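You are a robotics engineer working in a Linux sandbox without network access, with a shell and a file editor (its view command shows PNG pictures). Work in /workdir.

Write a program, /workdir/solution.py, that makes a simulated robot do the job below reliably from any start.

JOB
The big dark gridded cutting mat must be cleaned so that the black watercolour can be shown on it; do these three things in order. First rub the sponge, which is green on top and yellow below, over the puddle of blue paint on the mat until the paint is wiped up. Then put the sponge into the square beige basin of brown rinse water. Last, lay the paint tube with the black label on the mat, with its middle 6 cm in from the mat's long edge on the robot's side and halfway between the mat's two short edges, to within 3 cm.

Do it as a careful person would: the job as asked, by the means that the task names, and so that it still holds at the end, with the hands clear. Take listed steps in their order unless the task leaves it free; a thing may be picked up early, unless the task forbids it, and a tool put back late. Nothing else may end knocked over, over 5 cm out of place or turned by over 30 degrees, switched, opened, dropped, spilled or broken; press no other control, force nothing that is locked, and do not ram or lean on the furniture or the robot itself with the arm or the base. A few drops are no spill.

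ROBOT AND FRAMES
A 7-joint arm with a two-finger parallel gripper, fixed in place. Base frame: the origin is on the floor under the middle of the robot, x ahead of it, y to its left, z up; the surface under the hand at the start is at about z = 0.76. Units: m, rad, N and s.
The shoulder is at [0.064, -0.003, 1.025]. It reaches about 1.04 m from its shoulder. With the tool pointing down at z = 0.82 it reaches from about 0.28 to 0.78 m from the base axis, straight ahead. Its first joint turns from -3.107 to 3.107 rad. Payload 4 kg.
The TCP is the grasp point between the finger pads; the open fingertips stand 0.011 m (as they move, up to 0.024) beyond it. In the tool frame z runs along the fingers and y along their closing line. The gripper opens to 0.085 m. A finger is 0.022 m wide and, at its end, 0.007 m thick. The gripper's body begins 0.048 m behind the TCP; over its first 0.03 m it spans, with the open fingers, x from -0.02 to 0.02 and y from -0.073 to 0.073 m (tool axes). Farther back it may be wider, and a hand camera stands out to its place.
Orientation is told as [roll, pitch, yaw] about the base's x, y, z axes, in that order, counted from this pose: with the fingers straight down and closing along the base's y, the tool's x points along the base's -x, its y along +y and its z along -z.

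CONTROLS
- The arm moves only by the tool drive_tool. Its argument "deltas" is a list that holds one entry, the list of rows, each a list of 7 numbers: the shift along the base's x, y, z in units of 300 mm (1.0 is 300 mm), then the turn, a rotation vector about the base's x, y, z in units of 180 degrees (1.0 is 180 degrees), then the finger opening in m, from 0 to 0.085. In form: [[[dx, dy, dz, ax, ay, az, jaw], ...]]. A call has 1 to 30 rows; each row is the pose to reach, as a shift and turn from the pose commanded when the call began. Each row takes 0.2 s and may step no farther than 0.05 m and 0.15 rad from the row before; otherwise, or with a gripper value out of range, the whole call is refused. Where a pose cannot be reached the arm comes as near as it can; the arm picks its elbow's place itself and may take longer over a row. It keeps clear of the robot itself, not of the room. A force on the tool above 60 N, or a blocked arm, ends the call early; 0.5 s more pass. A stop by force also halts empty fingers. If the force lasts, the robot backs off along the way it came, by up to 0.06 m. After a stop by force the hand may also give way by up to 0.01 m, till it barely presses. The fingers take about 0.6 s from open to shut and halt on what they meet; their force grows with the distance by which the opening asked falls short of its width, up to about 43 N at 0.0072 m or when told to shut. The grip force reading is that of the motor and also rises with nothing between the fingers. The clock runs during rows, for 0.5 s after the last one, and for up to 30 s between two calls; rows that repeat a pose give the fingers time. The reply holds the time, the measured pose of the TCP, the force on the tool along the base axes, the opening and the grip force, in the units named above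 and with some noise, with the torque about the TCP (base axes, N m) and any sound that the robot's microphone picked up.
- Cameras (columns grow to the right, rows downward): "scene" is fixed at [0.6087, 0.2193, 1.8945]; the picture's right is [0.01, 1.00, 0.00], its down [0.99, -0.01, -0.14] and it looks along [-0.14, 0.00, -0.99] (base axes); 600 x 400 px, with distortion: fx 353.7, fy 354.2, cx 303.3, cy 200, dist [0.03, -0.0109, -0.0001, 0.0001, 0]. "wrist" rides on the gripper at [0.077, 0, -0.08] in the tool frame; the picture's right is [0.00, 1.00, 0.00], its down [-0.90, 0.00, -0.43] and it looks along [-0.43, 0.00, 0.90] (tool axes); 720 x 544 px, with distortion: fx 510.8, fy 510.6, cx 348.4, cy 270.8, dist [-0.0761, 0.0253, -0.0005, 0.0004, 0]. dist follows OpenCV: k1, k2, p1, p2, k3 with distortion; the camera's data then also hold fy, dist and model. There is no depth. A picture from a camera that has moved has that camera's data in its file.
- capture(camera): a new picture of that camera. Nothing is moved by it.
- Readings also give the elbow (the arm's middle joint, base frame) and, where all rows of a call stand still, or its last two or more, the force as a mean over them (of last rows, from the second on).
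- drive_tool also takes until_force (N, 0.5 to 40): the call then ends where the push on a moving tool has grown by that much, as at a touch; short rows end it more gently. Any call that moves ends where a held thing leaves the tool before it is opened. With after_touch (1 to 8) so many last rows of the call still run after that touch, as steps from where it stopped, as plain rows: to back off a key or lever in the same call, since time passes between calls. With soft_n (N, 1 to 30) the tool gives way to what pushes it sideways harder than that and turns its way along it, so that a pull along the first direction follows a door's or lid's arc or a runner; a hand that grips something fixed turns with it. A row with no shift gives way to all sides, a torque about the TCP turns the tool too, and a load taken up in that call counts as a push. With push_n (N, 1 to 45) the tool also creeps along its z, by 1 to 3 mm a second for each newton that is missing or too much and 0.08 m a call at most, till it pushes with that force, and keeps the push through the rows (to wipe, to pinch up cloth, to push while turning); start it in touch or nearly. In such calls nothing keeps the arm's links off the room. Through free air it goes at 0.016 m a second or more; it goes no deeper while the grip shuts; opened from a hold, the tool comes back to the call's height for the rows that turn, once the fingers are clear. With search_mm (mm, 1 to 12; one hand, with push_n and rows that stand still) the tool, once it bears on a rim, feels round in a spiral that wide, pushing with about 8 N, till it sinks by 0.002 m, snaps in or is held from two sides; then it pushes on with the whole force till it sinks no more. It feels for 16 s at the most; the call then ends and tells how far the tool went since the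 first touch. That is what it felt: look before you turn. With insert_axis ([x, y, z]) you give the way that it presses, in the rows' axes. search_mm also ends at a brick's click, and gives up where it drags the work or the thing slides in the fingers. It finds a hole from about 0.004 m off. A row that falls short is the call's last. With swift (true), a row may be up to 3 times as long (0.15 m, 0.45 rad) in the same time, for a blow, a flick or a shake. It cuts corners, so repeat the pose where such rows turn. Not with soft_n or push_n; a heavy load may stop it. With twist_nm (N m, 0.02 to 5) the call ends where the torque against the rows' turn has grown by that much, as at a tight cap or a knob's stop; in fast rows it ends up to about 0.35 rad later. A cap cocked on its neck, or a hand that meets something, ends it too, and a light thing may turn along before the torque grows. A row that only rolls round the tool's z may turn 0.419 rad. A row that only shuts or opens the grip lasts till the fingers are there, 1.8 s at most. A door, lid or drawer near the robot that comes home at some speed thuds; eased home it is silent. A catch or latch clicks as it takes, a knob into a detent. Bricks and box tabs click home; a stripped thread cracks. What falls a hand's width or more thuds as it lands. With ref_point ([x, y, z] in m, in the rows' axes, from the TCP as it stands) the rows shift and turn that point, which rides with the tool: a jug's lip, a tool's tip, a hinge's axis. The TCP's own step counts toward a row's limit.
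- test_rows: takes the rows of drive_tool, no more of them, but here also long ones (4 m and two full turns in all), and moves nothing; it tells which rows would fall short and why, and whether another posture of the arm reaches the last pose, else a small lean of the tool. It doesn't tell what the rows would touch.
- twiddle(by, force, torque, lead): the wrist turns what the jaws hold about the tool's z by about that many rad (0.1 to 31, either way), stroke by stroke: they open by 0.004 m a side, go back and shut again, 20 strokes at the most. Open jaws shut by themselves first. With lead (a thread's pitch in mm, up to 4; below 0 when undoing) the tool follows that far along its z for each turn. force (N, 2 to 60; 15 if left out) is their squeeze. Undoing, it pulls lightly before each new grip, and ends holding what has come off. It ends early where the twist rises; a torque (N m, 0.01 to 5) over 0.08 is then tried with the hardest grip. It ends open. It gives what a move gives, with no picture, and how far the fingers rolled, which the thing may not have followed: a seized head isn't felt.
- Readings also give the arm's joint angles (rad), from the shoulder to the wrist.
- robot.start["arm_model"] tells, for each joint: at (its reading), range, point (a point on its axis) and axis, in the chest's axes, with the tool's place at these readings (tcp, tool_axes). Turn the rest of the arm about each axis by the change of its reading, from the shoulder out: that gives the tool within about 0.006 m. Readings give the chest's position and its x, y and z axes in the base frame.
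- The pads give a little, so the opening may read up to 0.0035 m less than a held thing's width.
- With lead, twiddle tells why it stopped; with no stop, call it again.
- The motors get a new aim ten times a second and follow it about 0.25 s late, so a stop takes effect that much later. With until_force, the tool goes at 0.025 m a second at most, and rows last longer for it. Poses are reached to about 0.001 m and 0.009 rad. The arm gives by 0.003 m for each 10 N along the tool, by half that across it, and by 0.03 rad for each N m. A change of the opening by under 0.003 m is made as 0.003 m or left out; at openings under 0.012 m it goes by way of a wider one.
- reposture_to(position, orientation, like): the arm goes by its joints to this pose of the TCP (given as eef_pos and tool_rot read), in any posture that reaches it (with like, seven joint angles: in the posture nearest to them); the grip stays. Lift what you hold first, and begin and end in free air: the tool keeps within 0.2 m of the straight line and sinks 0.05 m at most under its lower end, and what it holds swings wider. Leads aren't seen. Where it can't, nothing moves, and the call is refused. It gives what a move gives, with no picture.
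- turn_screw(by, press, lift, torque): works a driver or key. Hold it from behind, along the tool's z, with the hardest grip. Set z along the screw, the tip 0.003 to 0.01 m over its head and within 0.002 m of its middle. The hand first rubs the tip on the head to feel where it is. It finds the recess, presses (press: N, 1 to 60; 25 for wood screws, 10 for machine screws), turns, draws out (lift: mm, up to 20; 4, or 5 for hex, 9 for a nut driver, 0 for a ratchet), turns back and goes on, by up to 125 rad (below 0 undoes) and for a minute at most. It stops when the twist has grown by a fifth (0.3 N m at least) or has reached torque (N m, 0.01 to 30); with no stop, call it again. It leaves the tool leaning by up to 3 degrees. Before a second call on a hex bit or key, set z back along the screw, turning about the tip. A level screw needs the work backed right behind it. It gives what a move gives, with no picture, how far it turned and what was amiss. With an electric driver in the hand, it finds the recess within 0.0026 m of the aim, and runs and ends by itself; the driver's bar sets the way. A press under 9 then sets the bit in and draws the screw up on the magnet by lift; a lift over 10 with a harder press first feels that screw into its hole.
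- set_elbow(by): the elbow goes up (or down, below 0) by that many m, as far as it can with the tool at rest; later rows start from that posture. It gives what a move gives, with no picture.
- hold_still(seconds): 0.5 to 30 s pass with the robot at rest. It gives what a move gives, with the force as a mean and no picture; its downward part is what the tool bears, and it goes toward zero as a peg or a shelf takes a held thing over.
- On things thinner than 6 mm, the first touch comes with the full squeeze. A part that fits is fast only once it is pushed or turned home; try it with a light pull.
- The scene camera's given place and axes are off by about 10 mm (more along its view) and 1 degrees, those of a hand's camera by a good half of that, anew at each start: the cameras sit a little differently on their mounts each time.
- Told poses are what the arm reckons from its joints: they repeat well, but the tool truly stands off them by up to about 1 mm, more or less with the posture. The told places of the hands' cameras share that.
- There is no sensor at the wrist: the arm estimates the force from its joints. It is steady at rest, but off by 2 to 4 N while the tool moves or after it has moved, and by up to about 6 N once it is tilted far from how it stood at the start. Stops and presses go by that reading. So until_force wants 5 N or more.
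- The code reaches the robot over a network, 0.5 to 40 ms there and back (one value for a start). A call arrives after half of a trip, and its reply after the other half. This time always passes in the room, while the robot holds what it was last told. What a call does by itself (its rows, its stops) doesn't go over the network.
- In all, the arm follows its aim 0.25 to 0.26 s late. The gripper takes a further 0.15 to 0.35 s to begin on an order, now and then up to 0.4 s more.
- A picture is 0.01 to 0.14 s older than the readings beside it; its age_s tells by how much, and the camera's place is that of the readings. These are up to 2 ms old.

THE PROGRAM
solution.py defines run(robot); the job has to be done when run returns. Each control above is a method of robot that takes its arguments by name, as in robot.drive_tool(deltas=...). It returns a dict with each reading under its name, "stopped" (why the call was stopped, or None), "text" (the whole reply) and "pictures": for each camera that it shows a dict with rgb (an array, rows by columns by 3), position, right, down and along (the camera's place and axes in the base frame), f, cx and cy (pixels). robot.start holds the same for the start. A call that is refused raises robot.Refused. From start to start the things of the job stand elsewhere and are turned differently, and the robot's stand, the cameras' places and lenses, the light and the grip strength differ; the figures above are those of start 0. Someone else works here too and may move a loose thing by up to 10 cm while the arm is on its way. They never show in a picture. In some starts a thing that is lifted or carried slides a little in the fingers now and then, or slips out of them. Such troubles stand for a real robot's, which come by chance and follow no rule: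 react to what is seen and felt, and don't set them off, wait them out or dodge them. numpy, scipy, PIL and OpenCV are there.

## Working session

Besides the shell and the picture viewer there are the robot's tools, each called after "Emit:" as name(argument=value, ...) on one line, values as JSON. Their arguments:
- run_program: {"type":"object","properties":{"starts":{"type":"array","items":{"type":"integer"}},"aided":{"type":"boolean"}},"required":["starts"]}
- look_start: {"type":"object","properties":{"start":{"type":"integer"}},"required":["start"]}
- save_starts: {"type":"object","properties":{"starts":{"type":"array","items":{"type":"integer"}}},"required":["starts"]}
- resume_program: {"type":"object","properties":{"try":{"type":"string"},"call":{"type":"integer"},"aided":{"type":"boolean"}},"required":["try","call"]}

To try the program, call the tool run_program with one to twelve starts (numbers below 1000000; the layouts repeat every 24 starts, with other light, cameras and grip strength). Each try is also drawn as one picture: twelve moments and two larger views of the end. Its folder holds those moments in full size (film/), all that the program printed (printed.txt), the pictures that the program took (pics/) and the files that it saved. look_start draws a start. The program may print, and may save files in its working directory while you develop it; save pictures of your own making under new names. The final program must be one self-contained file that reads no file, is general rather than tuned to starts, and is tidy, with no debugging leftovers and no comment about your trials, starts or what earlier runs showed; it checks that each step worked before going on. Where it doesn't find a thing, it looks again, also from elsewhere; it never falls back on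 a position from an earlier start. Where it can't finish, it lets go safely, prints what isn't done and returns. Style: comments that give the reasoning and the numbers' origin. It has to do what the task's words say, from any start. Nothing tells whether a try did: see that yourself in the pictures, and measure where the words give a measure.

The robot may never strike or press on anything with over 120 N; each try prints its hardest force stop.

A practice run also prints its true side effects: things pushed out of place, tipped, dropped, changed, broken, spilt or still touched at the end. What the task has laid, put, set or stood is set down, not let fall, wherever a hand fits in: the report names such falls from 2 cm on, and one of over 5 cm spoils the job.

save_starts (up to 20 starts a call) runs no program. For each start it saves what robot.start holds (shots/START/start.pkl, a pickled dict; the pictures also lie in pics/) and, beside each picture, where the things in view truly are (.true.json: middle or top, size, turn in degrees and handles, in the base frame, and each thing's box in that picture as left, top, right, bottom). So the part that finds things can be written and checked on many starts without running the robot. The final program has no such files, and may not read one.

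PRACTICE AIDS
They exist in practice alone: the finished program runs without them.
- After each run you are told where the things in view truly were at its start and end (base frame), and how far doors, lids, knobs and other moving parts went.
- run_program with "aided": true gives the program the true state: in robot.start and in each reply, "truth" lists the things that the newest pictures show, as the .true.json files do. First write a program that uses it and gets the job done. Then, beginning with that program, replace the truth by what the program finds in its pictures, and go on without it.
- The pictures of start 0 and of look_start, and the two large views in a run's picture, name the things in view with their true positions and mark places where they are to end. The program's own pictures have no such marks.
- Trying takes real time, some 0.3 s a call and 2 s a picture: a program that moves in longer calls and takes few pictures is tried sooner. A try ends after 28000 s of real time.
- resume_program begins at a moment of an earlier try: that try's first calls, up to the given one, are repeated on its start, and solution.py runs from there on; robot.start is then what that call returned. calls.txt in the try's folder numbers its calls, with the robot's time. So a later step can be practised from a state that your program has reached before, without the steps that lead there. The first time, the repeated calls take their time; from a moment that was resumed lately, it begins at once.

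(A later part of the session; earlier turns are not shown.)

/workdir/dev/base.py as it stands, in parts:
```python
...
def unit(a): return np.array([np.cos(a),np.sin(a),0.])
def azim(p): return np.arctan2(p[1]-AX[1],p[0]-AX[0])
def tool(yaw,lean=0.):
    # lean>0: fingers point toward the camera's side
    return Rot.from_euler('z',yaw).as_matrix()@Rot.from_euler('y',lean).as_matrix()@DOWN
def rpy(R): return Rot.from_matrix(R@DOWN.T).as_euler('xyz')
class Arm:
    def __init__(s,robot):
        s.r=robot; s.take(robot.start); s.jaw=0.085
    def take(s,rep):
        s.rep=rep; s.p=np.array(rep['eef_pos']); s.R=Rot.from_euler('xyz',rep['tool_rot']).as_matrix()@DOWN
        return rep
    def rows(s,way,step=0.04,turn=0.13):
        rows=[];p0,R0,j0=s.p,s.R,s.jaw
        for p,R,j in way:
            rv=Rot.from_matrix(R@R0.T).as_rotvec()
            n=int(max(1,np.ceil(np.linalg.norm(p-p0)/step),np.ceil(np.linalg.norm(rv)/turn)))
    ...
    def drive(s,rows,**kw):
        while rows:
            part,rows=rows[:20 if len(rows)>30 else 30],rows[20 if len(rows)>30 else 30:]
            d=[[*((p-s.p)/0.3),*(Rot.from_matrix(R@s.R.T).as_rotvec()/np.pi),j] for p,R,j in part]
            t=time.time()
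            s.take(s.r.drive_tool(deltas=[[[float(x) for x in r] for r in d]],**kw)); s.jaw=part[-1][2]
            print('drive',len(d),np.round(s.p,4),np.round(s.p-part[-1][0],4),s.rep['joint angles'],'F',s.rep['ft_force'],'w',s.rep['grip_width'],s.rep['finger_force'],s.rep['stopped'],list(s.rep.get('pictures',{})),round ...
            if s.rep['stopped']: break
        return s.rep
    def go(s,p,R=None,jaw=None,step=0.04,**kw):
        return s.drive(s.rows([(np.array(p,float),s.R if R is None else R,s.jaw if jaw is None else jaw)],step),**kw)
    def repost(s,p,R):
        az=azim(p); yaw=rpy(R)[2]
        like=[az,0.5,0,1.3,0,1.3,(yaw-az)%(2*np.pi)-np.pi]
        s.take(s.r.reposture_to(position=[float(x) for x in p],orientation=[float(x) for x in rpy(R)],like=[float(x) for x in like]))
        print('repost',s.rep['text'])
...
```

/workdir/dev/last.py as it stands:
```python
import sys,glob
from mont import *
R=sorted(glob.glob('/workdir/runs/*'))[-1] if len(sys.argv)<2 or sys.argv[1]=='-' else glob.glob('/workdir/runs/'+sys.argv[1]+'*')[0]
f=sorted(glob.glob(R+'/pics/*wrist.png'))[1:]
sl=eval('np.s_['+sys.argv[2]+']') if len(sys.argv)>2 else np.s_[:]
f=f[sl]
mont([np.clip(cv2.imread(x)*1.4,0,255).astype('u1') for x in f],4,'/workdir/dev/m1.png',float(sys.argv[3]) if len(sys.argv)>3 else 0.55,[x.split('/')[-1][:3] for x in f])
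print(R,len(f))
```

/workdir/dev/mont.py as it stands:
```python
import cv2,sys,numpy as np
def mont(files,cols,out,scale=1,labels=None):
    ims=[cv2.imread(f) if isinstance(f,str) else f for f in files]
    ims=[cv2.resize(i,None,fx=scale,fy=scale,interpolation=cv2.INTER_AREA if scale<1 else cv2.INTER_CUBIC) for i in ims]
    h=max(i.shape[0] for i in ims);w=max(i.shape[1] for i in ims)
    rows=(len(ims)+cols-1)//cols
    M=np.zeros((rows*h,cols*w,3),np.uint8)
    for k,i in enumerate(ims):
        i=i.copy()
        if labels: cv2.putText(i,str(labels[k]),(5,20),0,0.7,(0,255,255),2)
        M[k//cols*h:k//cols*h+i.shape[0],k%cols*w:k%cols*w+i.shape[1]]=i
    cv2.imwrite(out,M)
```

Emit:
resume_program(try="runs/006_start0", call=35, aided=true)

```text
start 0: the program ran to its end; ended at 68 s after 18 calls; force stops 0; side effects: sponge is still touched; picture: runs/007_start0/film.png
truly, at the start (base frame, m): sponge middle [0.403, 0.352, 0.776]; brush basin middle [0.493, 0.179, 0.8], turned 140.0 degrees; black paint tube middle [0.316, 0.429, 0.764], turned -45.0 degrees; cutting mat top [0.601, 0.53, 0.762], turned -45.0 degrees; tube cap middle [0.342, 0.455, 0.768], turned -45.0 degrees; white paint tube middle [0.249, 0.507, 0.764], turned -25.0 degrees; tube cap middle [0.264, 0.54, 0.768], turned -25.0 degrees
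truly, at the end (base frame, m): sponge middle [0.485, 0.178, 0.873]; brush basin middle [0.493, 0.177, 0.8], turned 140.0 degrees; black paint tube middle [0.316, 0.429, 0.764], turned -45.0 degrees; cutting mat top [0.601, 0.53, 0.762], turned -45.0 degrees; watercolour set lid middle [0.82, 0.219, 0.779], turned to -0.0 degrees (shut 0.0, open 184.0); empty half pan middle [0.87, 0.113, 0.767], turned -63.0 degrees; empty half pan middle [0.905, 0.148, 0.767], turned -33.0 degrees
truly, parts that move: watercolour set lid turns from 0 (shut) to 184 (open) degrees: -0 at the start, -0 to -0 on the way, -0 at the end
ded pose now lies on the row's line, as far along as the tool got [] 5.1
    [('sponge', [0.512, 0.164, 0.795], 0.814, None, None), ('brush basin', [0.493, 0.179, 0.8], None, 140.0, 0)] [0.03, 0.1, 0.12]
clock: 58.9
eef_pos: [0.5125, 0.1638, 0.8211]
tool_rot: [0.002, 0.213, -2.276]
ft_force: [1.1, -0.4, -0.6]
wrist_torque: [0.03, 0.1, 0.12]
grip_width: 0.0412
finger_force: 5.8
joint angles: [-0.003, 0.635, -0.396, 1.888, 0.258, 0.483, 0.347]
elbow: [0.3081, -0.0071, 1.3648]
joints allow a turn about the tool's z of: [4.538, -3.491]
chest position: [0.0, -0.0, 1.0247]
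chest axes: [[1.0, 0.0, 0.0], [0.0, 1.0, 0.0], [0.0, 0.0, 1.0]]
stopped in row 2: the force on the tool changed by as much as was asked; the commanded pose now lies on the row's line, as far along as the tool got
drive 3 [0.5124 0.164  0.8217] [-0.0001  0.0002  0.0006] [-0.009, 0.639, -0.403, 1.88, 0.257, 0.499, 0.358] F [-0.1, 0.4, 0.4] w 0.0508 3.0 None [] 7.8
    [('sponge', [0.512, 0.163, 0.798], 0.817, None, None), ('brush basin', [0.494, 0.178, 0.8], None, 140.0, 0)] [0.01, 0.06, 0.03]
drive 3 [0.513  0.1631 0.8221] [ 0.0006 -0.0009  0.0004] [0.002, 0.635, -0.393, 1.883, 0.264, 0.492, 0.349] F [3.8, -1.0, 1.8] w 0.0544 0.1 None [] 8.1
    [('sponge', [0.512, 0.162, 0.8], 0.818, None, None), ('brush basin', [0.494, 0.178, 0.8], None, 140.0, 0)] [-0.12, -0.04, -0.01]
drive 3 [0.5123 0.1629 0.8223] [-0.0007 -0.0002  0.0002] [0.003, 0.632, -0.391, 1.887, 0.265, 0.49, 0.347] F [2.9, -0.9, 2.8] w 0.0596 0.1 None [] 7.3
    [('sponge', [0.512, 0.161, 0.802], 0.82, None, None), ('brush basin', [0.492, 0.178, 0.8], None, 140.0, 0)] [-0.18, -0.05, -0.01]
drive 3 [0.5117 0.1636 0.8216] [-0.0006  0.0007 -0.0007] [0.007, 0.632, -0.389, 1.888, 0.265, 0.487, 0.344] F [1.0, -0.1, 1.8] w 0.0632 0.1 None [] 7.4
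    [('sponge', [0.512, 0.161, 0.803], 0.822, None, None), ('brush basin', [0.493, 0.178, 0.8], None, 140.0, 0)] [0.02, -0.01, 0.03]
drive 2 [0.5116 0.1632 0.8287] [-0.0002 -0.0001 -0.0013] [-0.031, 0.628, -0.424, 1.876, 0.243, 0.515, 0.374] F [1.4, -2.1, -4.4] w 0.064 0.1 None [] 21.0
    [('sponge', [0.512, 0.161, 0.809], 0.828, None, None), ('brush basin', [0.493, 0.177, 0.8], None, 140.0, 0)] [0.34, 0.3, -0.01]
drive 6 [0.5122 0.163  0.9313] [ 0.0004 -0.0003  0.0013] [-0.091, 0.464, -0.506, 1.745, 0.154, 0.808, 0.424] F [1.5, -1.8, -1.5] w 0.0644 0.0 None [] 10.3
    [('sponge', [0.485, 0.178, 0.873], 0.914, None, None), ('brush basin', [0.493, 0.177, 0.8], None, 140.0, 0)] [0.18, -0.01, 0.02]
```

```bash
cd /workdir/dev; R=$(ls -d ../runs/*| tail -1); sed -e "s/\[[^]]*, [^]]*, [^]]*, [^]]*, [^]]*, [^]]*, [0-9.-]*\] F/F/" $R/printed.txt | cut -c1-200 | head -10; python3 last.py - : 0.65
```

```text
drive 1 [0.4208 0.509  0.9301] [-0.0002  0.0003  0.0001] F [2.6, -2.1, -0.4] w 0.0412 5.0 None [] 3.1
drive 9 [0.511  0.163  0.9301] [-0.0008 -0.0003  0.0001] F [-0.1, -1.7, -0.5] w 0.0412 5.7 None [] 8.9
drive 2 [0.5131 0.1644 0.8898] [ 0.0013  0.0011 -0.0002] F [2.3, 0.6, 1.2] w 0.0412 5.8 None [] 3.3
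    [('sponge', [0.513, 0.164, 0.864], 0.882, None, None), ('brush basin', [0.493, 0.179, 0.8], None, 140.0, 0)] 
drive 8 [0.511  0.1628 0.8502] [-0.0008 -0.0005  0.0002] F [-0.2, -2.3, -1.5] w 0.0412 5.0 None [] 7.4
    [('sponge', [0.511, 0.162, 0.824], 0.843, None, None), ('brush basin', [0.493, 0.179, 0.8], None, 140.0, 0)] [0.36, -0.14, 0.12]
drive 5 [0.512  0.1632 0.8298] [ 0.0002 -0.0001 -0.0002] F [-0.1, -1.4, -0.1] w 0.0412 5.0 None [] 8.2
    [('sponge', [0.512, 0.163, 0.804], 0.822, None, None), ('brush basin', [0.493, 0.179, 0.8], None, 140.0, 0)] [0.16, -0.11, -0.05]
drive 2 [0.5125 0.1636 0.8214] [0.0007 0.0003 0.0014] F [0.5, -2.1, 3.1] w 0.0412 5.9 None [] 4.7
    [('sponge', [0.512, 0.163, 0.796], 0.814, None, None), ('brush basin', [0.493, 0.179, 0.8], None, 140.0, 0)] [0.08, 0.06, 0.1]
/workdir/runs/007_start0 3
```

View /workdir/dev/m1.png

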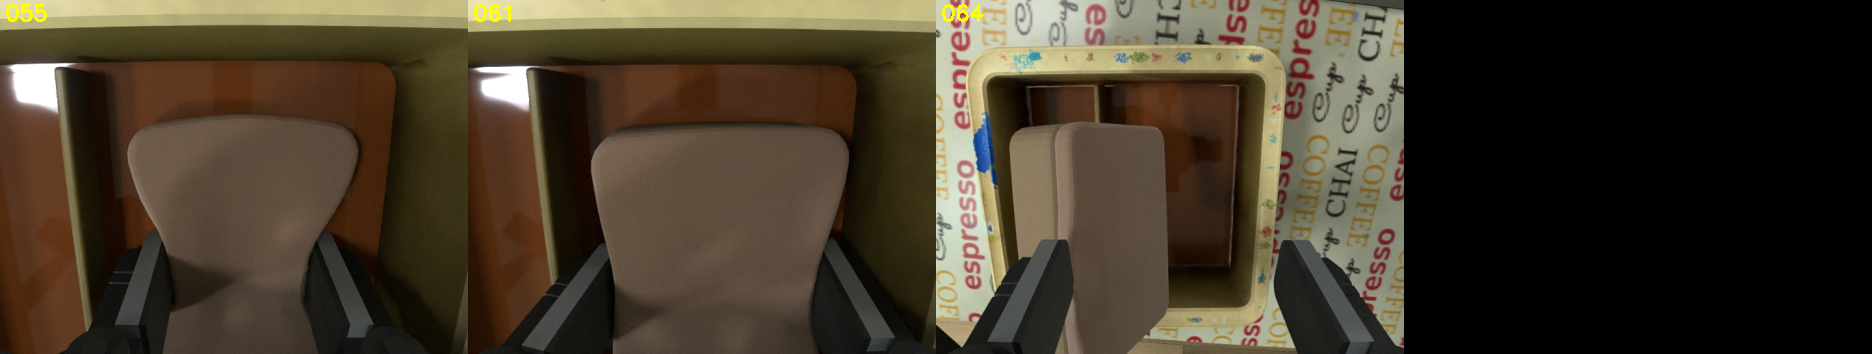

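View /workdir/runs/007_start0/film.png

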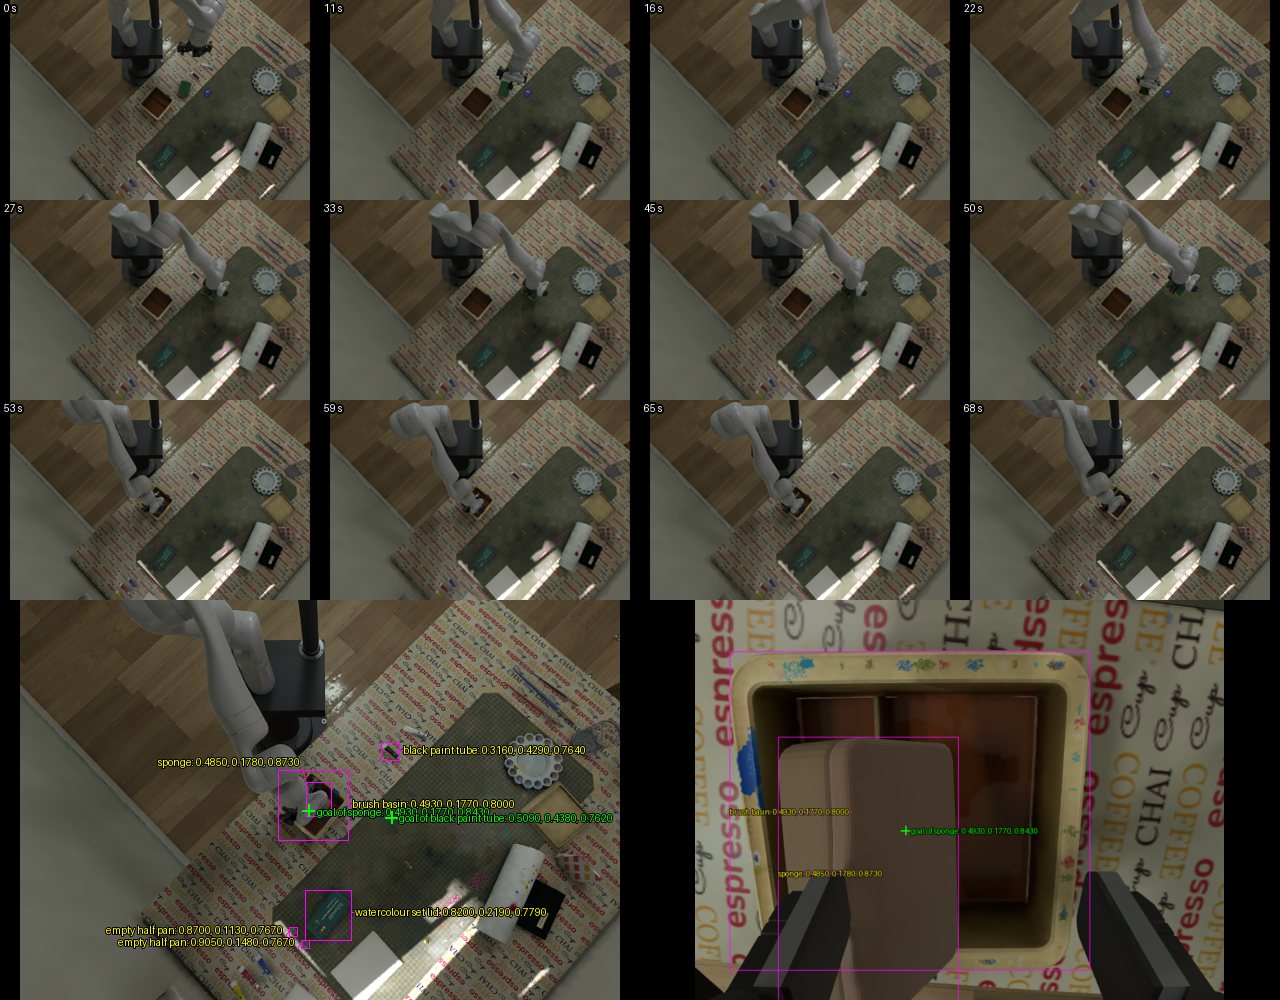

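```bash
cd /workdir; tail -9 runs/007_start0/calls.txt | cut -c1-200; cat dev/base.py > solution.py; cat >> solution.py <<'E'
def T(rep): return {t['name']:t for t in rep['truth']}
def show(rep):
    t=T(rep); print('   ',[ (k,t[k].get('centre'),t[k].get('top_z'),t[k].get('yaw'),t[k].get('tilt')) for k in ('sponge','brush basin') if k in t], rep['wrist_torque'] if 'wrist_torque' in rep else '')
def run(robot):
    a=Arm(robot); a.jaw=0.064
    show(robot.hold_still(seconds=2))
    for j in [0.067,0.070,0.073,0.076]:
        show(a.drive([(a.p,a.R,j)]*3)); robot.capture(camera='wrist')
    show(robot.hold_still(seconds=2))
    show(a.go(a.p+[0,0,0.02],step=0.005))
    show(a.go(a.p+[0,0,0.1],step=0.02))
    show(robot.hold_still(seconds=2))
    robot.capture(camera='wrist')
E
cat > dev/pr.sh <<'E'
R=$(ls -d /workdir/runs/*| tail -1); sed -e "s/\[[^]]*, [^]]*, [^]]*, [^]]*, [^]]*, [^]]*, [0-9.-]*\] F/F/" $R/printed.txt | cut -c1-220
E
```

```text
45 58.9 s capture
46 60.4 s drive_tool
47 61.9 s drive_tool
48 63.4 s drive_tool
49 64.9 s drive_tool
50 64.9 s capture
51 65.8 s drive_tool
52 67.5 s drive_tool
53 67.5 s capture
```

Emit:
resume_program(try="runs/007_start0", call=49, aided=true)

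```text
start 0: the program ran to its end; ended at 80 s after 14 calls; force stops 0; side effects: none; picture: runs/008_start0/film.png
truly, at the start (base frame, m): sponge middle [0.403, 0.352, 0.776]; brush basin middle [0.493, 0.179, 0.8], turned 140.0 degrees; black paint tube middle [0.316, 0.429, 0.764], turned -45.0 degrees; cutting mat top [0.601, 0.53, 0.762], turned -45.0 degrees; tube cap middle [0.342, 0.455, 0.768], turned -45.0 degrees; white paint tube middle [0.249, 0.507, 0.764], turned -25.0 degrees; tube cap middle [0.264, 0.54, 0.768], turned -25.0 degrees
truly, at the end (base frame, m): sponge middle [0.466, 0.142, 0.844]; brush basin middle [0.497, 0.173, 0.8], turned 140.0 degrees; black paint tube middle [0.316, 0.429, 0.764], turned -45.0 degrees; cutting mat top [0.601, 0.53, 0.762], turned -45.0 degrees; watercolour set lid middle [0.82, 0.219, 0.779], turned to -0.0 degrees (shut 0.0, open 184.0); empty half pan middle [0.87, 0.113, 0.767], turned -63.0 degrees; empty half pan middle [0.905, 0.148, 0.767], turned -33.0 degrees
truly, parts that move: watercolour set lid turns from 0 (shut) to 184 (open) degrees: -0 at the start, -0 to -0 on the way, -0 at the end
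    [('sponge', [0.512, 0.161, 0.803], 0.822, None, None), ('brush basin', [0.493, 0.178, 0.8], None, 140.0, 0)] [0.03, -0.02, 0.05]
drive 3 [0.5114 0.1639 0.8213] [-0.0002  0.0002 -0.0003] [0.005, 0.634, -0.391, 1.888, 0.264, 0.489, 0.346] F [0.6, -0.1, 0.8] w 0.0664 0.1 None [] 5.6
    [('sponge', [0.513, 0.16, 0.804], 0.825, None, None), ('brush basin', [0.493, 0.177, 0.8], None, 140.0, 0)] [0.03, 0.04, 0.04]
drive 3 [0.5119 0.1636 0.8211] [ 0.0005 -0.0003 -0.0002] [-0.003, 0.639, -0.398, 1.883, 0.258, 0.496, 0.353] F [1.8, -1.0, -0.6] w 0.07 0.0 None [] 17.8
    [('sponge', [0.514, 0.159, 0.805], 0.828, None, None), ('brush basin', [0.494, 0.176, 0.8], None, 140.0, 0)] [0.08, 0.18, 0.11]
drive 3 [0.5115 0.164  0.8205] [-0.0004  0.0004 -0.0006] [-0.002, 0.639, -0.396, 1.883, 0.26, 0.494, 0.351] F [0.8, -0.8, -2.3] w 0.0732 0.1 None [] 4.6
    [('sponge', [0.514, 0.158, 0.807], 0.83, None, None), ('brush basin', [0.495, 0.176, 0.8], None, 140.0, 0)] [0.21, 0.18, 0.11]
drive 3 [0.5113 0.164  0.8207] [-0.0002  0.      0.0002] [-0.016, 0.642, -0.408, 1.881, 0.253, 0.496, 0.361] F [0.1, -1.1, -0.2] w 0.0768 0.0 None [] 5.1
    [('sponge', [0.514, 0.158, 0.809], 0.833, None, None), ('brush basin', [0.496, 0.174, 0.8], None, 140.0, 0)] [0.47, 0.24, 0.08]
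    [('sponge', [0.514, 0.158, 0.809], 0.833, None, None), ('brush basin', [0.496, 0.174, 0.8], None, 140.0, 0)] [0.48, 0.28, 0.05]
drive 5 [0.5122 0.1632 0.8411] [ 0.0009 -0.0008  0.0004] [-0.026, 0.602, -0.424, 1.868, 0.239, 0.546, 0.368] F [1.5, -1.3, -3.5] w 0.076 0.1 None [] 6.6
    [('sponge', [0.508, 0.162, 0.805], 0.827, None, None), ('brush basin', [0.497, 0.173, 0.8], None, 140.0, 0)] [0.15, 0.04, -0.07]
drive 5 [0.5121 0.1631 0.9415] [-0.0001 -0.0001  0.0004] [-0.091, 0.447, -0.508, 1.733, 0.147, 0.831, 0.428] F [1.6, -0.1, -3.2] w 0.076 0.1 None [] 7.6
    [('sponge', [0.469, 0.191, 0.888], 0.931, None, None), ('brush basin', [0.497, 0.173, 0.8], None, 140.0, 0)] [0.05, 0.03, -0.06]
    [('sponge', [0.466, 0.142, 0.844], 0.88, None, None), ('brush basin', [0.497, 0.173, 0.8], None, 140.0, 0)] [0.08, 0.04, -0.08]
```

```bash
cd /workdir/dev; python3 last.py - -5: 0.55
```

```text
/workdir/runs/008_start0 4
```

View /workdir/dev/m1.png

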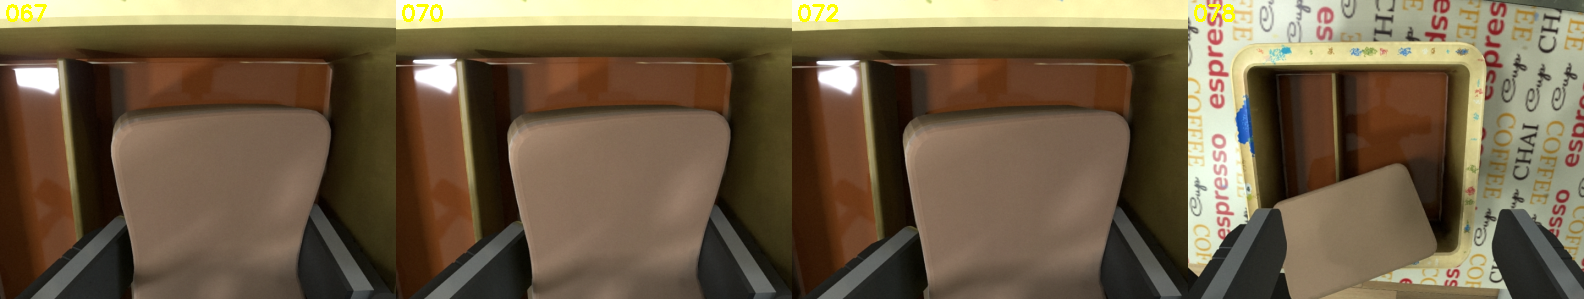

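```bash
cd /workdir; python3 - <<'E'
s=open('dev/base.py').read()
s=s.replace("            print('drive'","            if s.verbose: print('drive'").replace("class Arm:\n","class Arm:\n    verbose=True\n")
s+='''
def T(rep): return {t['name']:t for t in rep['truth']}
def near(yaw,az):
    return yaw+np.pi*np.round((az-np.pi-yaw)/np.pi)
def show(rep,tag=''):
    t=T(rep); print(tag,'tcp',rep.get('eef_pos'),'F',rep.get('ft_force'),'w',rep.get('grip_width'),rep.get('finger_force'),[ (t[k].get('centre'),t[k].get('top_z',t[k].get('yaw'))) for k in ('sponge','brush basin') if k in t],'STOP' if rep['stopped'] else '')
def sponge_pose(rep):
    t=T(rep); s=np.array(t['sponge']['centre']); C=np.array(t['sponge']['corners']); e=[C[1]-C[0],C[2]-C[1]]; e=max(e,key=np.linalg.norm)
    return s,near(np.arctan2(e[1],e[0]),azim(s))
'''
open('dev/base.py','w').write(s)
E
cat dev/base.py > solution.py; cat >> solution.py <<'E'
def run(robot):
    a=Arm(robot); a.verbose=False; L=np.radians(12)
    b=np.array([0.493,0.179,0]); by=np.radians(140); c=b-0.0245*unit(by)
    R=tool(near(by+np.pi/2,azim(c)),L)
    a.repost(c+[0,0,1.0],R); robot.capture(camera='scene')
    for w in [0.048,0.07]:
        b=np.array(T(a.rep)['brush basin']['centre']);b[2]=0; c=b-0.0245*unit(by)
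        a.go(c+[0,0,0.88],R,jaw=w); a.go(c+[0,0,0.845],R,jaw=w,step=0.02)
        for z in np.arange(0.84,0.785,-0.005):
            show(a.drive([(c+[0,0,z],R,w)]*3),'w%.3f z%.3f'%(w,z))
            if a.rep['ft_force'][2]>8: break
        a.go(c+[0,0,0.88],R,jaw=w,step=0.02)
    a.go(c+[0,0,0.95],R,jaw=0.085)
    robot.capture(camera='scene')
    for z,w in [(0.797,0.04),(0.797,0.05),(0.789,0.045)]:
        s,yaw=sponge_pose(a.rep); R=tool(yaw,L)
        a.go([s[0],s[1],0.9],R); a.go([s[0],s[1],z],R,step=0.02); robot.capture(camera='wrist')
        show(a.drive([(a.p,R,w)]*3),'grip %.3f %.3f'%(z,w))
        show(a.go([s[0],s[1],z+0.04],R,step=0.02),'up')
        show(a.go([s[0],s[1],z+0.002],R,step=0.02),'down')
        show(a.drive([(a.p,R,0.07)]*3),'open')
        show(a.go([s[0],s[1],z+0.05],R,step=0.02),'up')
        a.go([s[0],s[1],0.9],R,jaw=0.085)
E
```

```text
(no output)
```

Emit:
run_program(starts=[0], aided=true)

```text
start 0: the program ran to its end; ended at 51 s after 44 calls; force stops 0; side effects: sponge was laid on the spill, not wiped over it; picture: runs/009_start0/film.png
truly, at the start (base frame, m): sponge middle [0.403, 0.352, 0.776]; brush basin middle [0.493, 0.179, 0.8], turned 140.0 degrees; black paint tube middle [0.316, 0.429, 0.764], turned -45.0 degrees; cutting mat top [0.601, 0.53, 0.762], turned -45.0 degrees; tube cap middle [0.342, 0.455, 0.768], turned -45.0 degrees; white paint tube middle [0.249, 0.507, 0.764], turned -25.0 degrees; tube cap middle [0.264, 0.54, 0.768], turned -25.0 degrees
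truly, at the end (base frame, m): sponge middle [0.403, 0.349, 0.776]; brush basin middle [0.493, 0.179, 0.8], turned 140.0 degrees; black paint tube middle [0.316, 0.429, 0.764], turned -45.0 degrees; cutting mat top [0.601, 0.53, 0.762], turned -45.0 degrees; tube cap middle [0.342, 0.455, 0.768], turned -45.0 degrees; white paint tube middle [0.249, 0.507, 0.764], turned -25.0 degrees
truly, parts that move: watercolour set lid turns from 0 (shut) to 184 (open) degrees: -0 at the start, -0 to -0 on the way, -0 at the end
0.1639, 0.8247] F [2.1, -3.0, 1.2] w 0.048 0.1 [([0.403, 0.352, 0.776], 0.792), ([0.493, 0.179, 0.8], 140.0)] 
w0.048 z0.820 tcp [0.5126, 0.1628, 0.822] F [0.5, -3.6, 4.0] w 0.0484 0.2 [([0.403, 0.352, 0.776], 0.792), ([0.493, 0.179, 0.8], 140.0)] 
w0.048 z0.815 tcp [0.5128, 0.163, 0.8213] F [-1.8, -5.2, 16.1] w 0.0488 2.5 [([0.403, 0.352, 0.776], 0.792), ([0.493, 0.179, 0.8], 140.0)] 
w0.070 z0.840 tcp [0.5172, 0.1607, 0.8482] F [2.2, -5.6, 21.3] w 0.0732 10.2 [([0.403, 0.352, 0.776], 0.792), ([0.493, 0.179, 0.8], 140.0)] 
grip 0.797 0.040 tcp [0.4032, 0.3531, 0.7997] F [-0.6, -1.5, 3.7] w 0.0412 6.5 [([0.403, 0.352, 0.776], 0.792), ([0.493, 0.179, 0.8], 140.0)] 
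up tcp [0.402, 0.3516, 0.8342] F [1.1, -1.4, -2.7] w 0.0408 5.1 [([0.403, 0.351, 0.806], 0.824), ([0.493, 0.179, 0.8], 140.0)] 
down tcp [0.4044, 0.3523, 0.8012] F [2.0, -2.1, 4.0] w 0.0412 6.2 [([0.405, 0.35, 0.776], 0.793), ([0.493, 0.179, 0.8], 140.0)] 
open tcp [0.4039, 0.3518, 0.7987] F [1.0, -1.1, 0.0] w 0.07 0.1 [([0.405, 0.35, 0.776], 0.792), ([0.493, 0.179, 0.8], 140.0)] 
up tcp [0.4029, 0.3523, 0.8475] F [0.2, 0.7, -1.9] w 0.07 0.1 [([0.405, 0.35, 0.776], 0.792), ([0.493, 0.179, 0.8], 140.0)] 
grip 0.797 0.050 tcp [0.4055, 0.3507, 0.7977] F [1.1, -1.0, 2.3] w 0.0512 5.2 [([0.405, 0.35, 0.776], 0.792), ([0.493, 0.179, 0.8], 140.0)] 
up tcp [0.4049, 0.3492, 0.8367] F [0.0, -0.8, -2.2] w 0.0508 3.6 [([0.405, 0.348, 0.812], 0.829), ([0.493, 0.179, 0.8], 140.0)] 
down tcp [0.4051, 0.3505, 0.7991] F [1.6, -1.4, 1.1] w 0.0508 3.6 [([0.405, 0.349, 0.776], 0.793), ([0.493, 0.179, 0.8], 140.0)] 
open tcp [0.4051, 0.3504, 0.7976] F [1.0, -0.4, -1.4] w 0.07 0.0 [([0.404, 0.349, 0.776], 0.792), ([0.493, 0.179, 0.8], 140.0)] 
up tcp [0.4049, 0.3497, 0.8473] F [1.5, -0.3, -2.6] w 0.07 0.1 [([0.404, 0.349, 0.776], 0.792), ([0.493, 0.179, 0.8], 140.0)] 
grip 0.789 0.045 tcp [0.4045, 0.3487, 0.7918] F [0.3, -1.7, 2.5] w 0.0468 7.0 [([0.404, 0.349, 0.776], 0.792), ([0.493, 0.179, 0.8], 140.0)] 
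up tcp [0.4043, 0.3484, 0.8268] F [1.1, -0.5, -1.7] w 0.0464 5.2 [([0.404, 0.348, 0.807], 0.825), ([0.493, 0.179, 0.8], 140.0)] 
down tcp [0.4043, 0.3498, 0.7929] F [1.0, -1.2, 2.4] w 0.0464 6.4 [([0.404, 0.349, 0.776], 0.792), ([0.493, 0.179, 0.8], 140.0)] 
open tcp [0.4039, 0.3497, 0.7906] F [0.4, -1.6, -0.7] w 0.0704 0.0 [([0.403, 0.349, 0.776], 0.792), ([0.493, 0.179, 0.8], 140.0)] 
up tcp [0.4038, 0.3487, 0.8399] F [-0.8, -0.8, -2.1] w 0.0704 0.0 [([0.403, 0.349, 0.776], 0.792), ([0.493, 0.179, 0.8], 140.0)]
```

```bash
cd /workdir/dev; sh pr.sh | tail -n +12 | head -22
```

```text
w0.048 z0.840 tcp [0.5128, 0.1633, 0.841] F [0.6, -0.9, -0.1] w 0.048 0.0 [([0.403, 0.352, 0.776], 0.792), ([0.493, 0.179, 0.8], 140.0)] 
w0.048 z0.835 tcp [0.512, 0.1635, 0.8347] F [0.7, -1.9, 0.7] w 0.048 0.1 [([0.403, 0.352, 0.776], 0.792), ([0.493, 0.179, 0.8], 140.0)] 
w0.048 z0.830 tcp [0.5117, 0.1631, 0.8304] F [0.6, -2.1, 0.8] w 0.048 0.0 [([0.403, 0.352, 0.776], 0.792), ([0.493, 0.179, 0.8], 140.0)] 
w0.048 z0.825 tcp [0.5114, 0.1639, 0.8247] F [2.1, -3.0, 1.2] w 0.048 0.1 [([0.403, 0.352, 0.776], 0.792), ([0.493, 0.179, 0.8], 140.0)] 
w0.048 z0.820 tcp [0.5126, 0.1628, 0.822] F [0.5, -3.6, 4.0] w 0.0484 0.2 [([0.403, 0.352, 0.776], 0.792), ([0.493, 0.179, 0.8], 140.0)] 
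w0.048 z0.815 tcp [0.5128, 0.163, 0.8213] F [-1.8, -5.2, 16.1] w 0.0488 2.5 [([0.403, 0.352, 0.776], 0.792), ([0.493, 0.179, 0.8], 140.0)] 
w0.070 z0.840 tcp [0.5172, 0.1607, 0.8482] F [2.2, -5.6, 21.3] w 0.0732 10.2 [([0.403, 0.352, 0.776], 0.792), ([0.493, 0.179, 0.8], 140.0)] 
grip 0.797 0.040 tcp [0.4032, 0.3531, 0.7997] F [-0.6, -1.5, 3.7] w 0.0412 6.5 [([0.403, 0.352, 0.776], 0.792), ([0.493, 0.179, 0.8], 140.0)] 
up tcp [0.402, 0.3516, 0.8342] F [1.1, -1.4, -2.7] w 0.0408 5.1 [([0.403, 0.351, 0.806], 0.824), ([0.493, 0.179, 0.8], 140.0)] 
down tcp [0.4044, 0.3523, 0.8012] F [2.0, -2.1, 4.0] w 0.0412 6.2 [([0.405, 0.35, 0.776], 0.793), ([0.493, 0.179, 0.8], 140.0)] 
open tcp [0.4039, 0.3518, 0.7987] F [1.0, -1.1, 0.0] w 0.07 0.1 [([0.405, 0.35, 0.776], 0.792), ([0.493, 0.179, 0.8], 140.0)] 
up tcp [0.4029, 0.3523, 0.8475] F [0.2, 0.7, -1.9] w 0.07 0.1 [([0.405, 0.35, 0.776], 0.792), ([0.493, 0.179, 0.8], 140.0)] 
grip 0.797 0.050 tcp [0.4055, 0.3507, 0.7977] F [1.1, -1.0, 2.3] w 0.0512 5.2 [([0.405, 0.35, 0.776], 0.792), ([0.493, 0.179, 0.8], 140.0)] 
up tcp [0.4049, 0.3492, 0.8367] F [0.0, -0.8, -2.2] w 0.0508 3.6 [([0.405, 0.348, 0.812], 0.829), ([0.493, 0.179, 0.8], 140.0)] 
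down tcp [0.4051, 0.3505, 0.7991] F [1.6, -1.4, 1.1] w 0.0508 3.6 [([0.405, 0.349, 0.776], 0.793), ([0.493, 0.179, 0.8], 140.0)] 
open tcp [0.4051, 0.3504, 0.7976] F [1.0, -0.4, -1.4] w 0.07 0.0 [([0.404, 0.349, 0.776], 0.792), ([0.493, 0.179, 0.8], 140.0)] 
up tcp [0.4049, 0.3497, 0.8473] F [1.5, -0.3, -2.6] w 0.07 0.1 [([0.404, 0.349, 0.776], 0.792), ([0.493, 0.179, 0.8], 140.0)] 
grip 0.789 0.045 tcp [0.4045, 0.3487, 0.7918] F [0.3, -1.7, 2.5] w 0.0468 7.0 [([0.404, 0.349, 0.776], 0.792), ([0.493, 0.179, 0.8], 140.0)] 
up tcp [0.4043, 0.3484, 0.8268] F [1.1, -0.5, -1.7] w 0.0464 5.2 [([0.404, 0.348, 0.807], 0.825), ([0.493, 0.179, 0.8], 140.0)] 
down tcp [0.4043, 0.3498, 0.7929] F [1.0, -1.2, 2.4] w 0.0464 6.4 [([0.404, 0.349, 0.776], 0.792), ([0.493, 0.179, 0.8], 140.0)] 
open tcp [0.4039, 0.3497, 0.7906] F [0.4, -1.6, -0.7] w 0.0704 0.0 [([0.403, 0.349, 0.776], 0.792), ([0.493, 0.179, 0.8], 140.0)] 
up tcp [0.4038, 0.3487, 0.8399] F [-0.8, -0.8, -2.1] w 0.0704 0.0 [([0.403, 0.349, 0.776], 0.792), ([0.493, 0.179, 0.8], 140.0)] 
```

```bash
cd /workdir; cat dev/base.py > solution.py; cat >> solution.py <<'E'
def run(robot):
    a=Arm(robot); a.verbose=False; L=np.radians(12); t=T(robot.start)
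    m=np.array(t['cutting mat']['top']); n=unit(np.pi/4); l=unit(3*np.pi/4)
    s,yaw=sponge_pose(a.rep); R=tool(yaw,L); z=0.795; w=0.047
    a.repost([s[0],s[1],1.0],R)
    a.go([s[0],s[1],0.85],R); a.go([s[0],s[1],z],R,step=0.02); robot.capture(camera='wrist')
    show(a.drive([(a.p,R,w)]*3),'grip')
    show(a.go([s[0],s[1],0.87],R,step=0.02),'up')
    pud=m-0.14*n+0.108*l; yaw=azim(pud)-np.pi; R=tool(yaw,L); pud[2]=0
    u=unit(yaw); v=unit(yaw+np.pi/2)
    a.go(pud+[0,0,0.87],R); show(a.go(pud+[0,0,0.815],R,step=0.02),'over')
    c=pud+[0,0,0.796]
    for k in range(2):
        way=[(c,R,w)]+[(c+u*x+v*y,R,w) for x,y in [(0.025,0),(-0.025,-0.018),(0.025,-0.018),(-0.025,0),(0.025,0.018),(-0.025,0.018),(0,0)]]
        rows=a.rows(way,step=0.015)
        show(a.drive(rows+[(c+[0,0,0.02],R,w)]),'wiped')
        a.go(c+[0,0,0.13]+u*0.04,step=0.03); show(robot.capture(camera='wrist'))
        a.go(c+[0,0,0.02])
    a.go(c+[0,0,0.13])
    b=np.array([0.493,0.179,0]); by=np.radians(140); c=b-0.020*unit(by)
    R=tool(near(by+np.pi/2,azim(c)),L)
    show(a.go(c+[0,0,0.92],R)); robot.capture(camera='wrist')
    show(a.go(c+[0,0,0.838],R,step=0.015),'in')
    show(a.drive([(a.p,R,0.070)]*2),'open')
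    show(robot.hold_still(seconds=1)); robot.capture(camera='wrist')
    show(a.go(c+[0,0,0.95],R,step=0.02)); show(robot.hold_still(seconds=3)); robot.capture(camera='wrist')
E
```

```text
(no output)
```

Emit:
run_program(starts=[0], aided=true)

```text
start 0: the program ran to its end; ended at 51 s after 26 calls; force stops 0; side effects: none; picture: runs/010_start0/film.png
truly, at the start (base frame, m): sponge middle [0.403, 0.352, 0.776]; brush basin middle [0.493, 0.179, 0.8], turned 140.0 degrees; black paint tube middle [0.316, 0.429, 0.764], turned -45.0 degrees; cutting mat top [0.601, 0.53, 0.762], turned -45.0 degrees; tube cap middle [0.342, 0.455, 0.768], turned -45.0 degrees; white paint tube middle [0.249, 0.507, 0.764], turned -25.0 degrees; tube cap middle [0.264, 0.54, 0.768], turned -25.0 degrees
truly, at the end (base frame, m): sponge middle [0.507, 0.166, 0.791]; brush basin middle [0.493, 0.179, 0.8], turned 140.0 degrees; black paint tube middle [0.316, 0.429, 0.764], turned -45.0 degrees; cutting mat top [0.601, 0.53, 0.762], turned -45.0 degrees; watercolour set lid middle [0.82, 0.219, 0.779], turned to -0.0 degrees (shut 0.0, open 184.0); empty half pan middle [0.87, 0.113, 0.767], turned -63.0 degrees; empty half pan middle [0.905, 0.148, 0.767], turned -33.0 degrees
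truly, parts that move: watercolour set lid turns from 0 (shut) to 184 (open) degrees: -0 at the start, -0 to -0 on the way, -0 at the end
repost clock: 10.6
eef_pos: [0.4027, 0.3525, 0.9998]
tool_rot: [0.004, 0.206, 2.854]
ft_force: [-0.1, -1.4, -0.7]
wrist_torque: [0.11, -0.05, 0.0]
grip_width: 0.0852
finger_force: 0.1
joint angles: [0.974, 0.415, 0.082, 1.501, 0.173, 1.157, -1.251]
elbow: [0.1599, 0.1382, 1.409]
chest position: [0.0, -0.0, 1.0247]
chest axes: [[1.0, 0.0, 0.0], [0.0, 1.0, 0.0], [0.0, 0.0, 1.0]]
grip tcp [0.4026, 0.3526, 0.7976] F [0.7, -1.6, 0.8] w 0.0484 5.0 [([0.403, 0.352, 0.776], 0.792), ([0.493, 0.179, 0.8], 140.0)] 
up tcp [0.4029, 0.3519, 0.8683] F [1.3, 0.5, -2.5] w 0.048 3.9 [([0.404, 0.351, 0.843], 0.861), ([0.493, 0.179, 0.8], 140.0)] 
over tcp [0.4254, 0.5077, 0.8162] F [0.1, -1.1, 0.0] w 0.048 3.7 [([0.426, 0.509, 0.791], 0.809), ([0.493, 0.179, 0.8], 140.0)] 
wiped tcp [0.4253, 0.507, 0.8152] F [-0.5, -1.6, -2.5] w 0.048 3.5 [([0.426, 0.508, 0.79], 0.808), ([0.493, 0.179, 0.8], 140.0)] 
 tcp None F None w None None [([0.403, 0.476, 0.9], 0.919), ([0.493, 0.179, 0.8], 140.0)] 
wiped tcp [0.4249, 0.5066, 0.8159] F [1.5, -0.4, -1.0] w 0.048 3.7 [([0.426, 0.507, 0.791], 0.809), ([0.493, 0.179, 0.8], 140.0)] 
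 tcp None F None w None None [([0.404, 0.475, 0.901], 0.919), ([0.493, 0.179, 0.8], 140.0)] 
 tcp [0.5088, 0.1669, 0.9198] F [2.2, -1.6, -0.7] w 0.048 3.7 [([0.509, 0.168, 0.894], 0.913), ([0.493, 0.179, 0.8], 140.0)] 
in tcp [0.5086, 0.1654, 0.8389] F [2.3, -0.7, 0.5] w 0.048 3.9 [([0.509, 0.166, 0.813], 0.832), ([0.493, 0.179, 0.8], 140.0)] 
open tcp [0.5084, 0.1654, 0.8387] F [2.0, -0.3, -0.3] w 0.07 0.1 [([0.507, 0.166, 0.799], 0.815), ([0.493, 0.179, 0.8], 140.0)] 
 tcp [0.5084, 0.1653, 0.8388] F [1.8, -0.7, -0.5] w 0.07 0.0 [([0.507, 0.166, 0.796], 0.812), ([0.493, 0.179, 0.8], 140.0)] 
 tcp [0.5083, 0.1661, 0.9497] F [1.4, -2.5, -0.7] w 0.07 0.2 [([0.507, 0.166, 0.795], 0.811), ([0.493, 0.179, 0.8], 140.0)] 
 tcp [0.5084, 0.1662, 0.9498] F [1.5, -2.7, -0.8] w 0.07 0.0 [([0.507, 0.166, 0.791], 0.806), ([0.493, 0.179, 0.8], 140.0)]
```

```bash
cd /workdir/dev; python3 last.py - 1: 0.55
```

```text
/workdir/runs/010_start0 5
```

View /workdir/dev/m1.png

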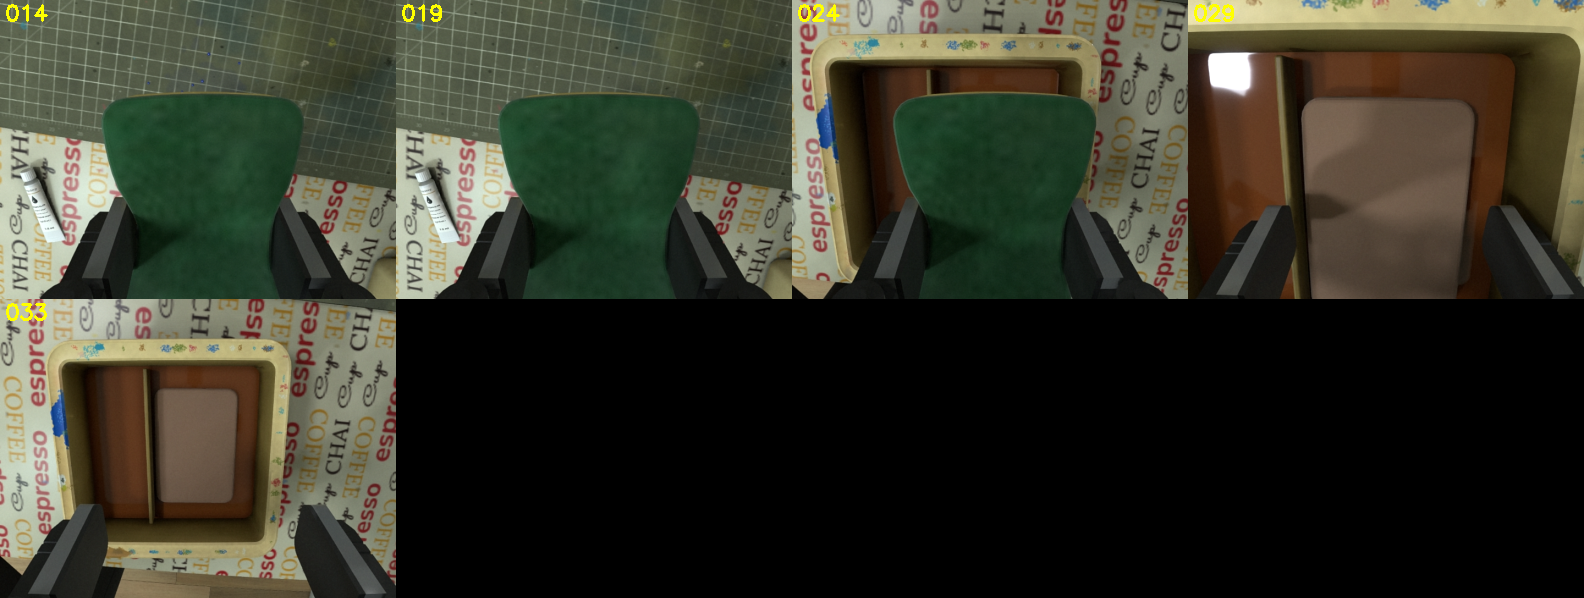

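Emit:
save_starts(starts=[24,25,26,27,28,29,30,31,32,33,34,35,36,37,49,54,58,59,61,57])

```text
shots/24: start.pkl, pics/000_scene.true.json, pics/000_wrist.true.json
shots/25: start.pkl, pics/000_scene.true.json, pics/000_wrist.true.json
shots/26: start.pkl, pics/000_scene.true.json, pics/000_wrist.true.json
shots/27: start.pkl, pics/000_scene.true.json, pics/000_wrist.true.json
shots/28: start.pkl, pics/000_scene.true.json, pics/000_wrist.true.json
shots/29: start.pkl, pics/000_scene.true.json, pics/000_wrist.true.json
shots/30: start.pkl, pics/000_scene.true.json, pics/000_wrist.true.json
shots/31: start.pkl, pics/000_scene.true.json, pics/000_wrist.true.json
shots/32: start.pkl, pics/000_scene.true.json, pics/000_wrist.true.json
shots/33: start.pkl, pics/000_scene.true.json, pics/000_wrist.true.json
shots/34: start.pkl, pics/000_scene.true.json, pics/000_wrist.true.json
shots/35: start.pkl, pics/000_scene.true.json, pics/000_wrist.true.json
shots/36: start.pkl, pics/000_scene.true.json, pics/000_wrist.true.json
shots/37: start.pkl, pics/000_scene.true.json, pics/000_wrist.true.json
shots/49: start.pkl, pics/000_scene.true.json, pics/000_wrist.true.json
shots/54: start.pkl, pics/000_scene.true.json, pics/000_wrist.true.json
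shots/58: start.pkl, pics/000_scene.true.json, pics/000_wrist.true.json
shots/59: start.pkl, pics/000_scene.true.json, pics/000_wrist.true.json
shots/61: start.pkl, pics/000_scene.true.json, pics/000_wrist.true.json
shots/57: start.pkl, pics/000_scene.true.json, pics/000_wrist.true.json
```

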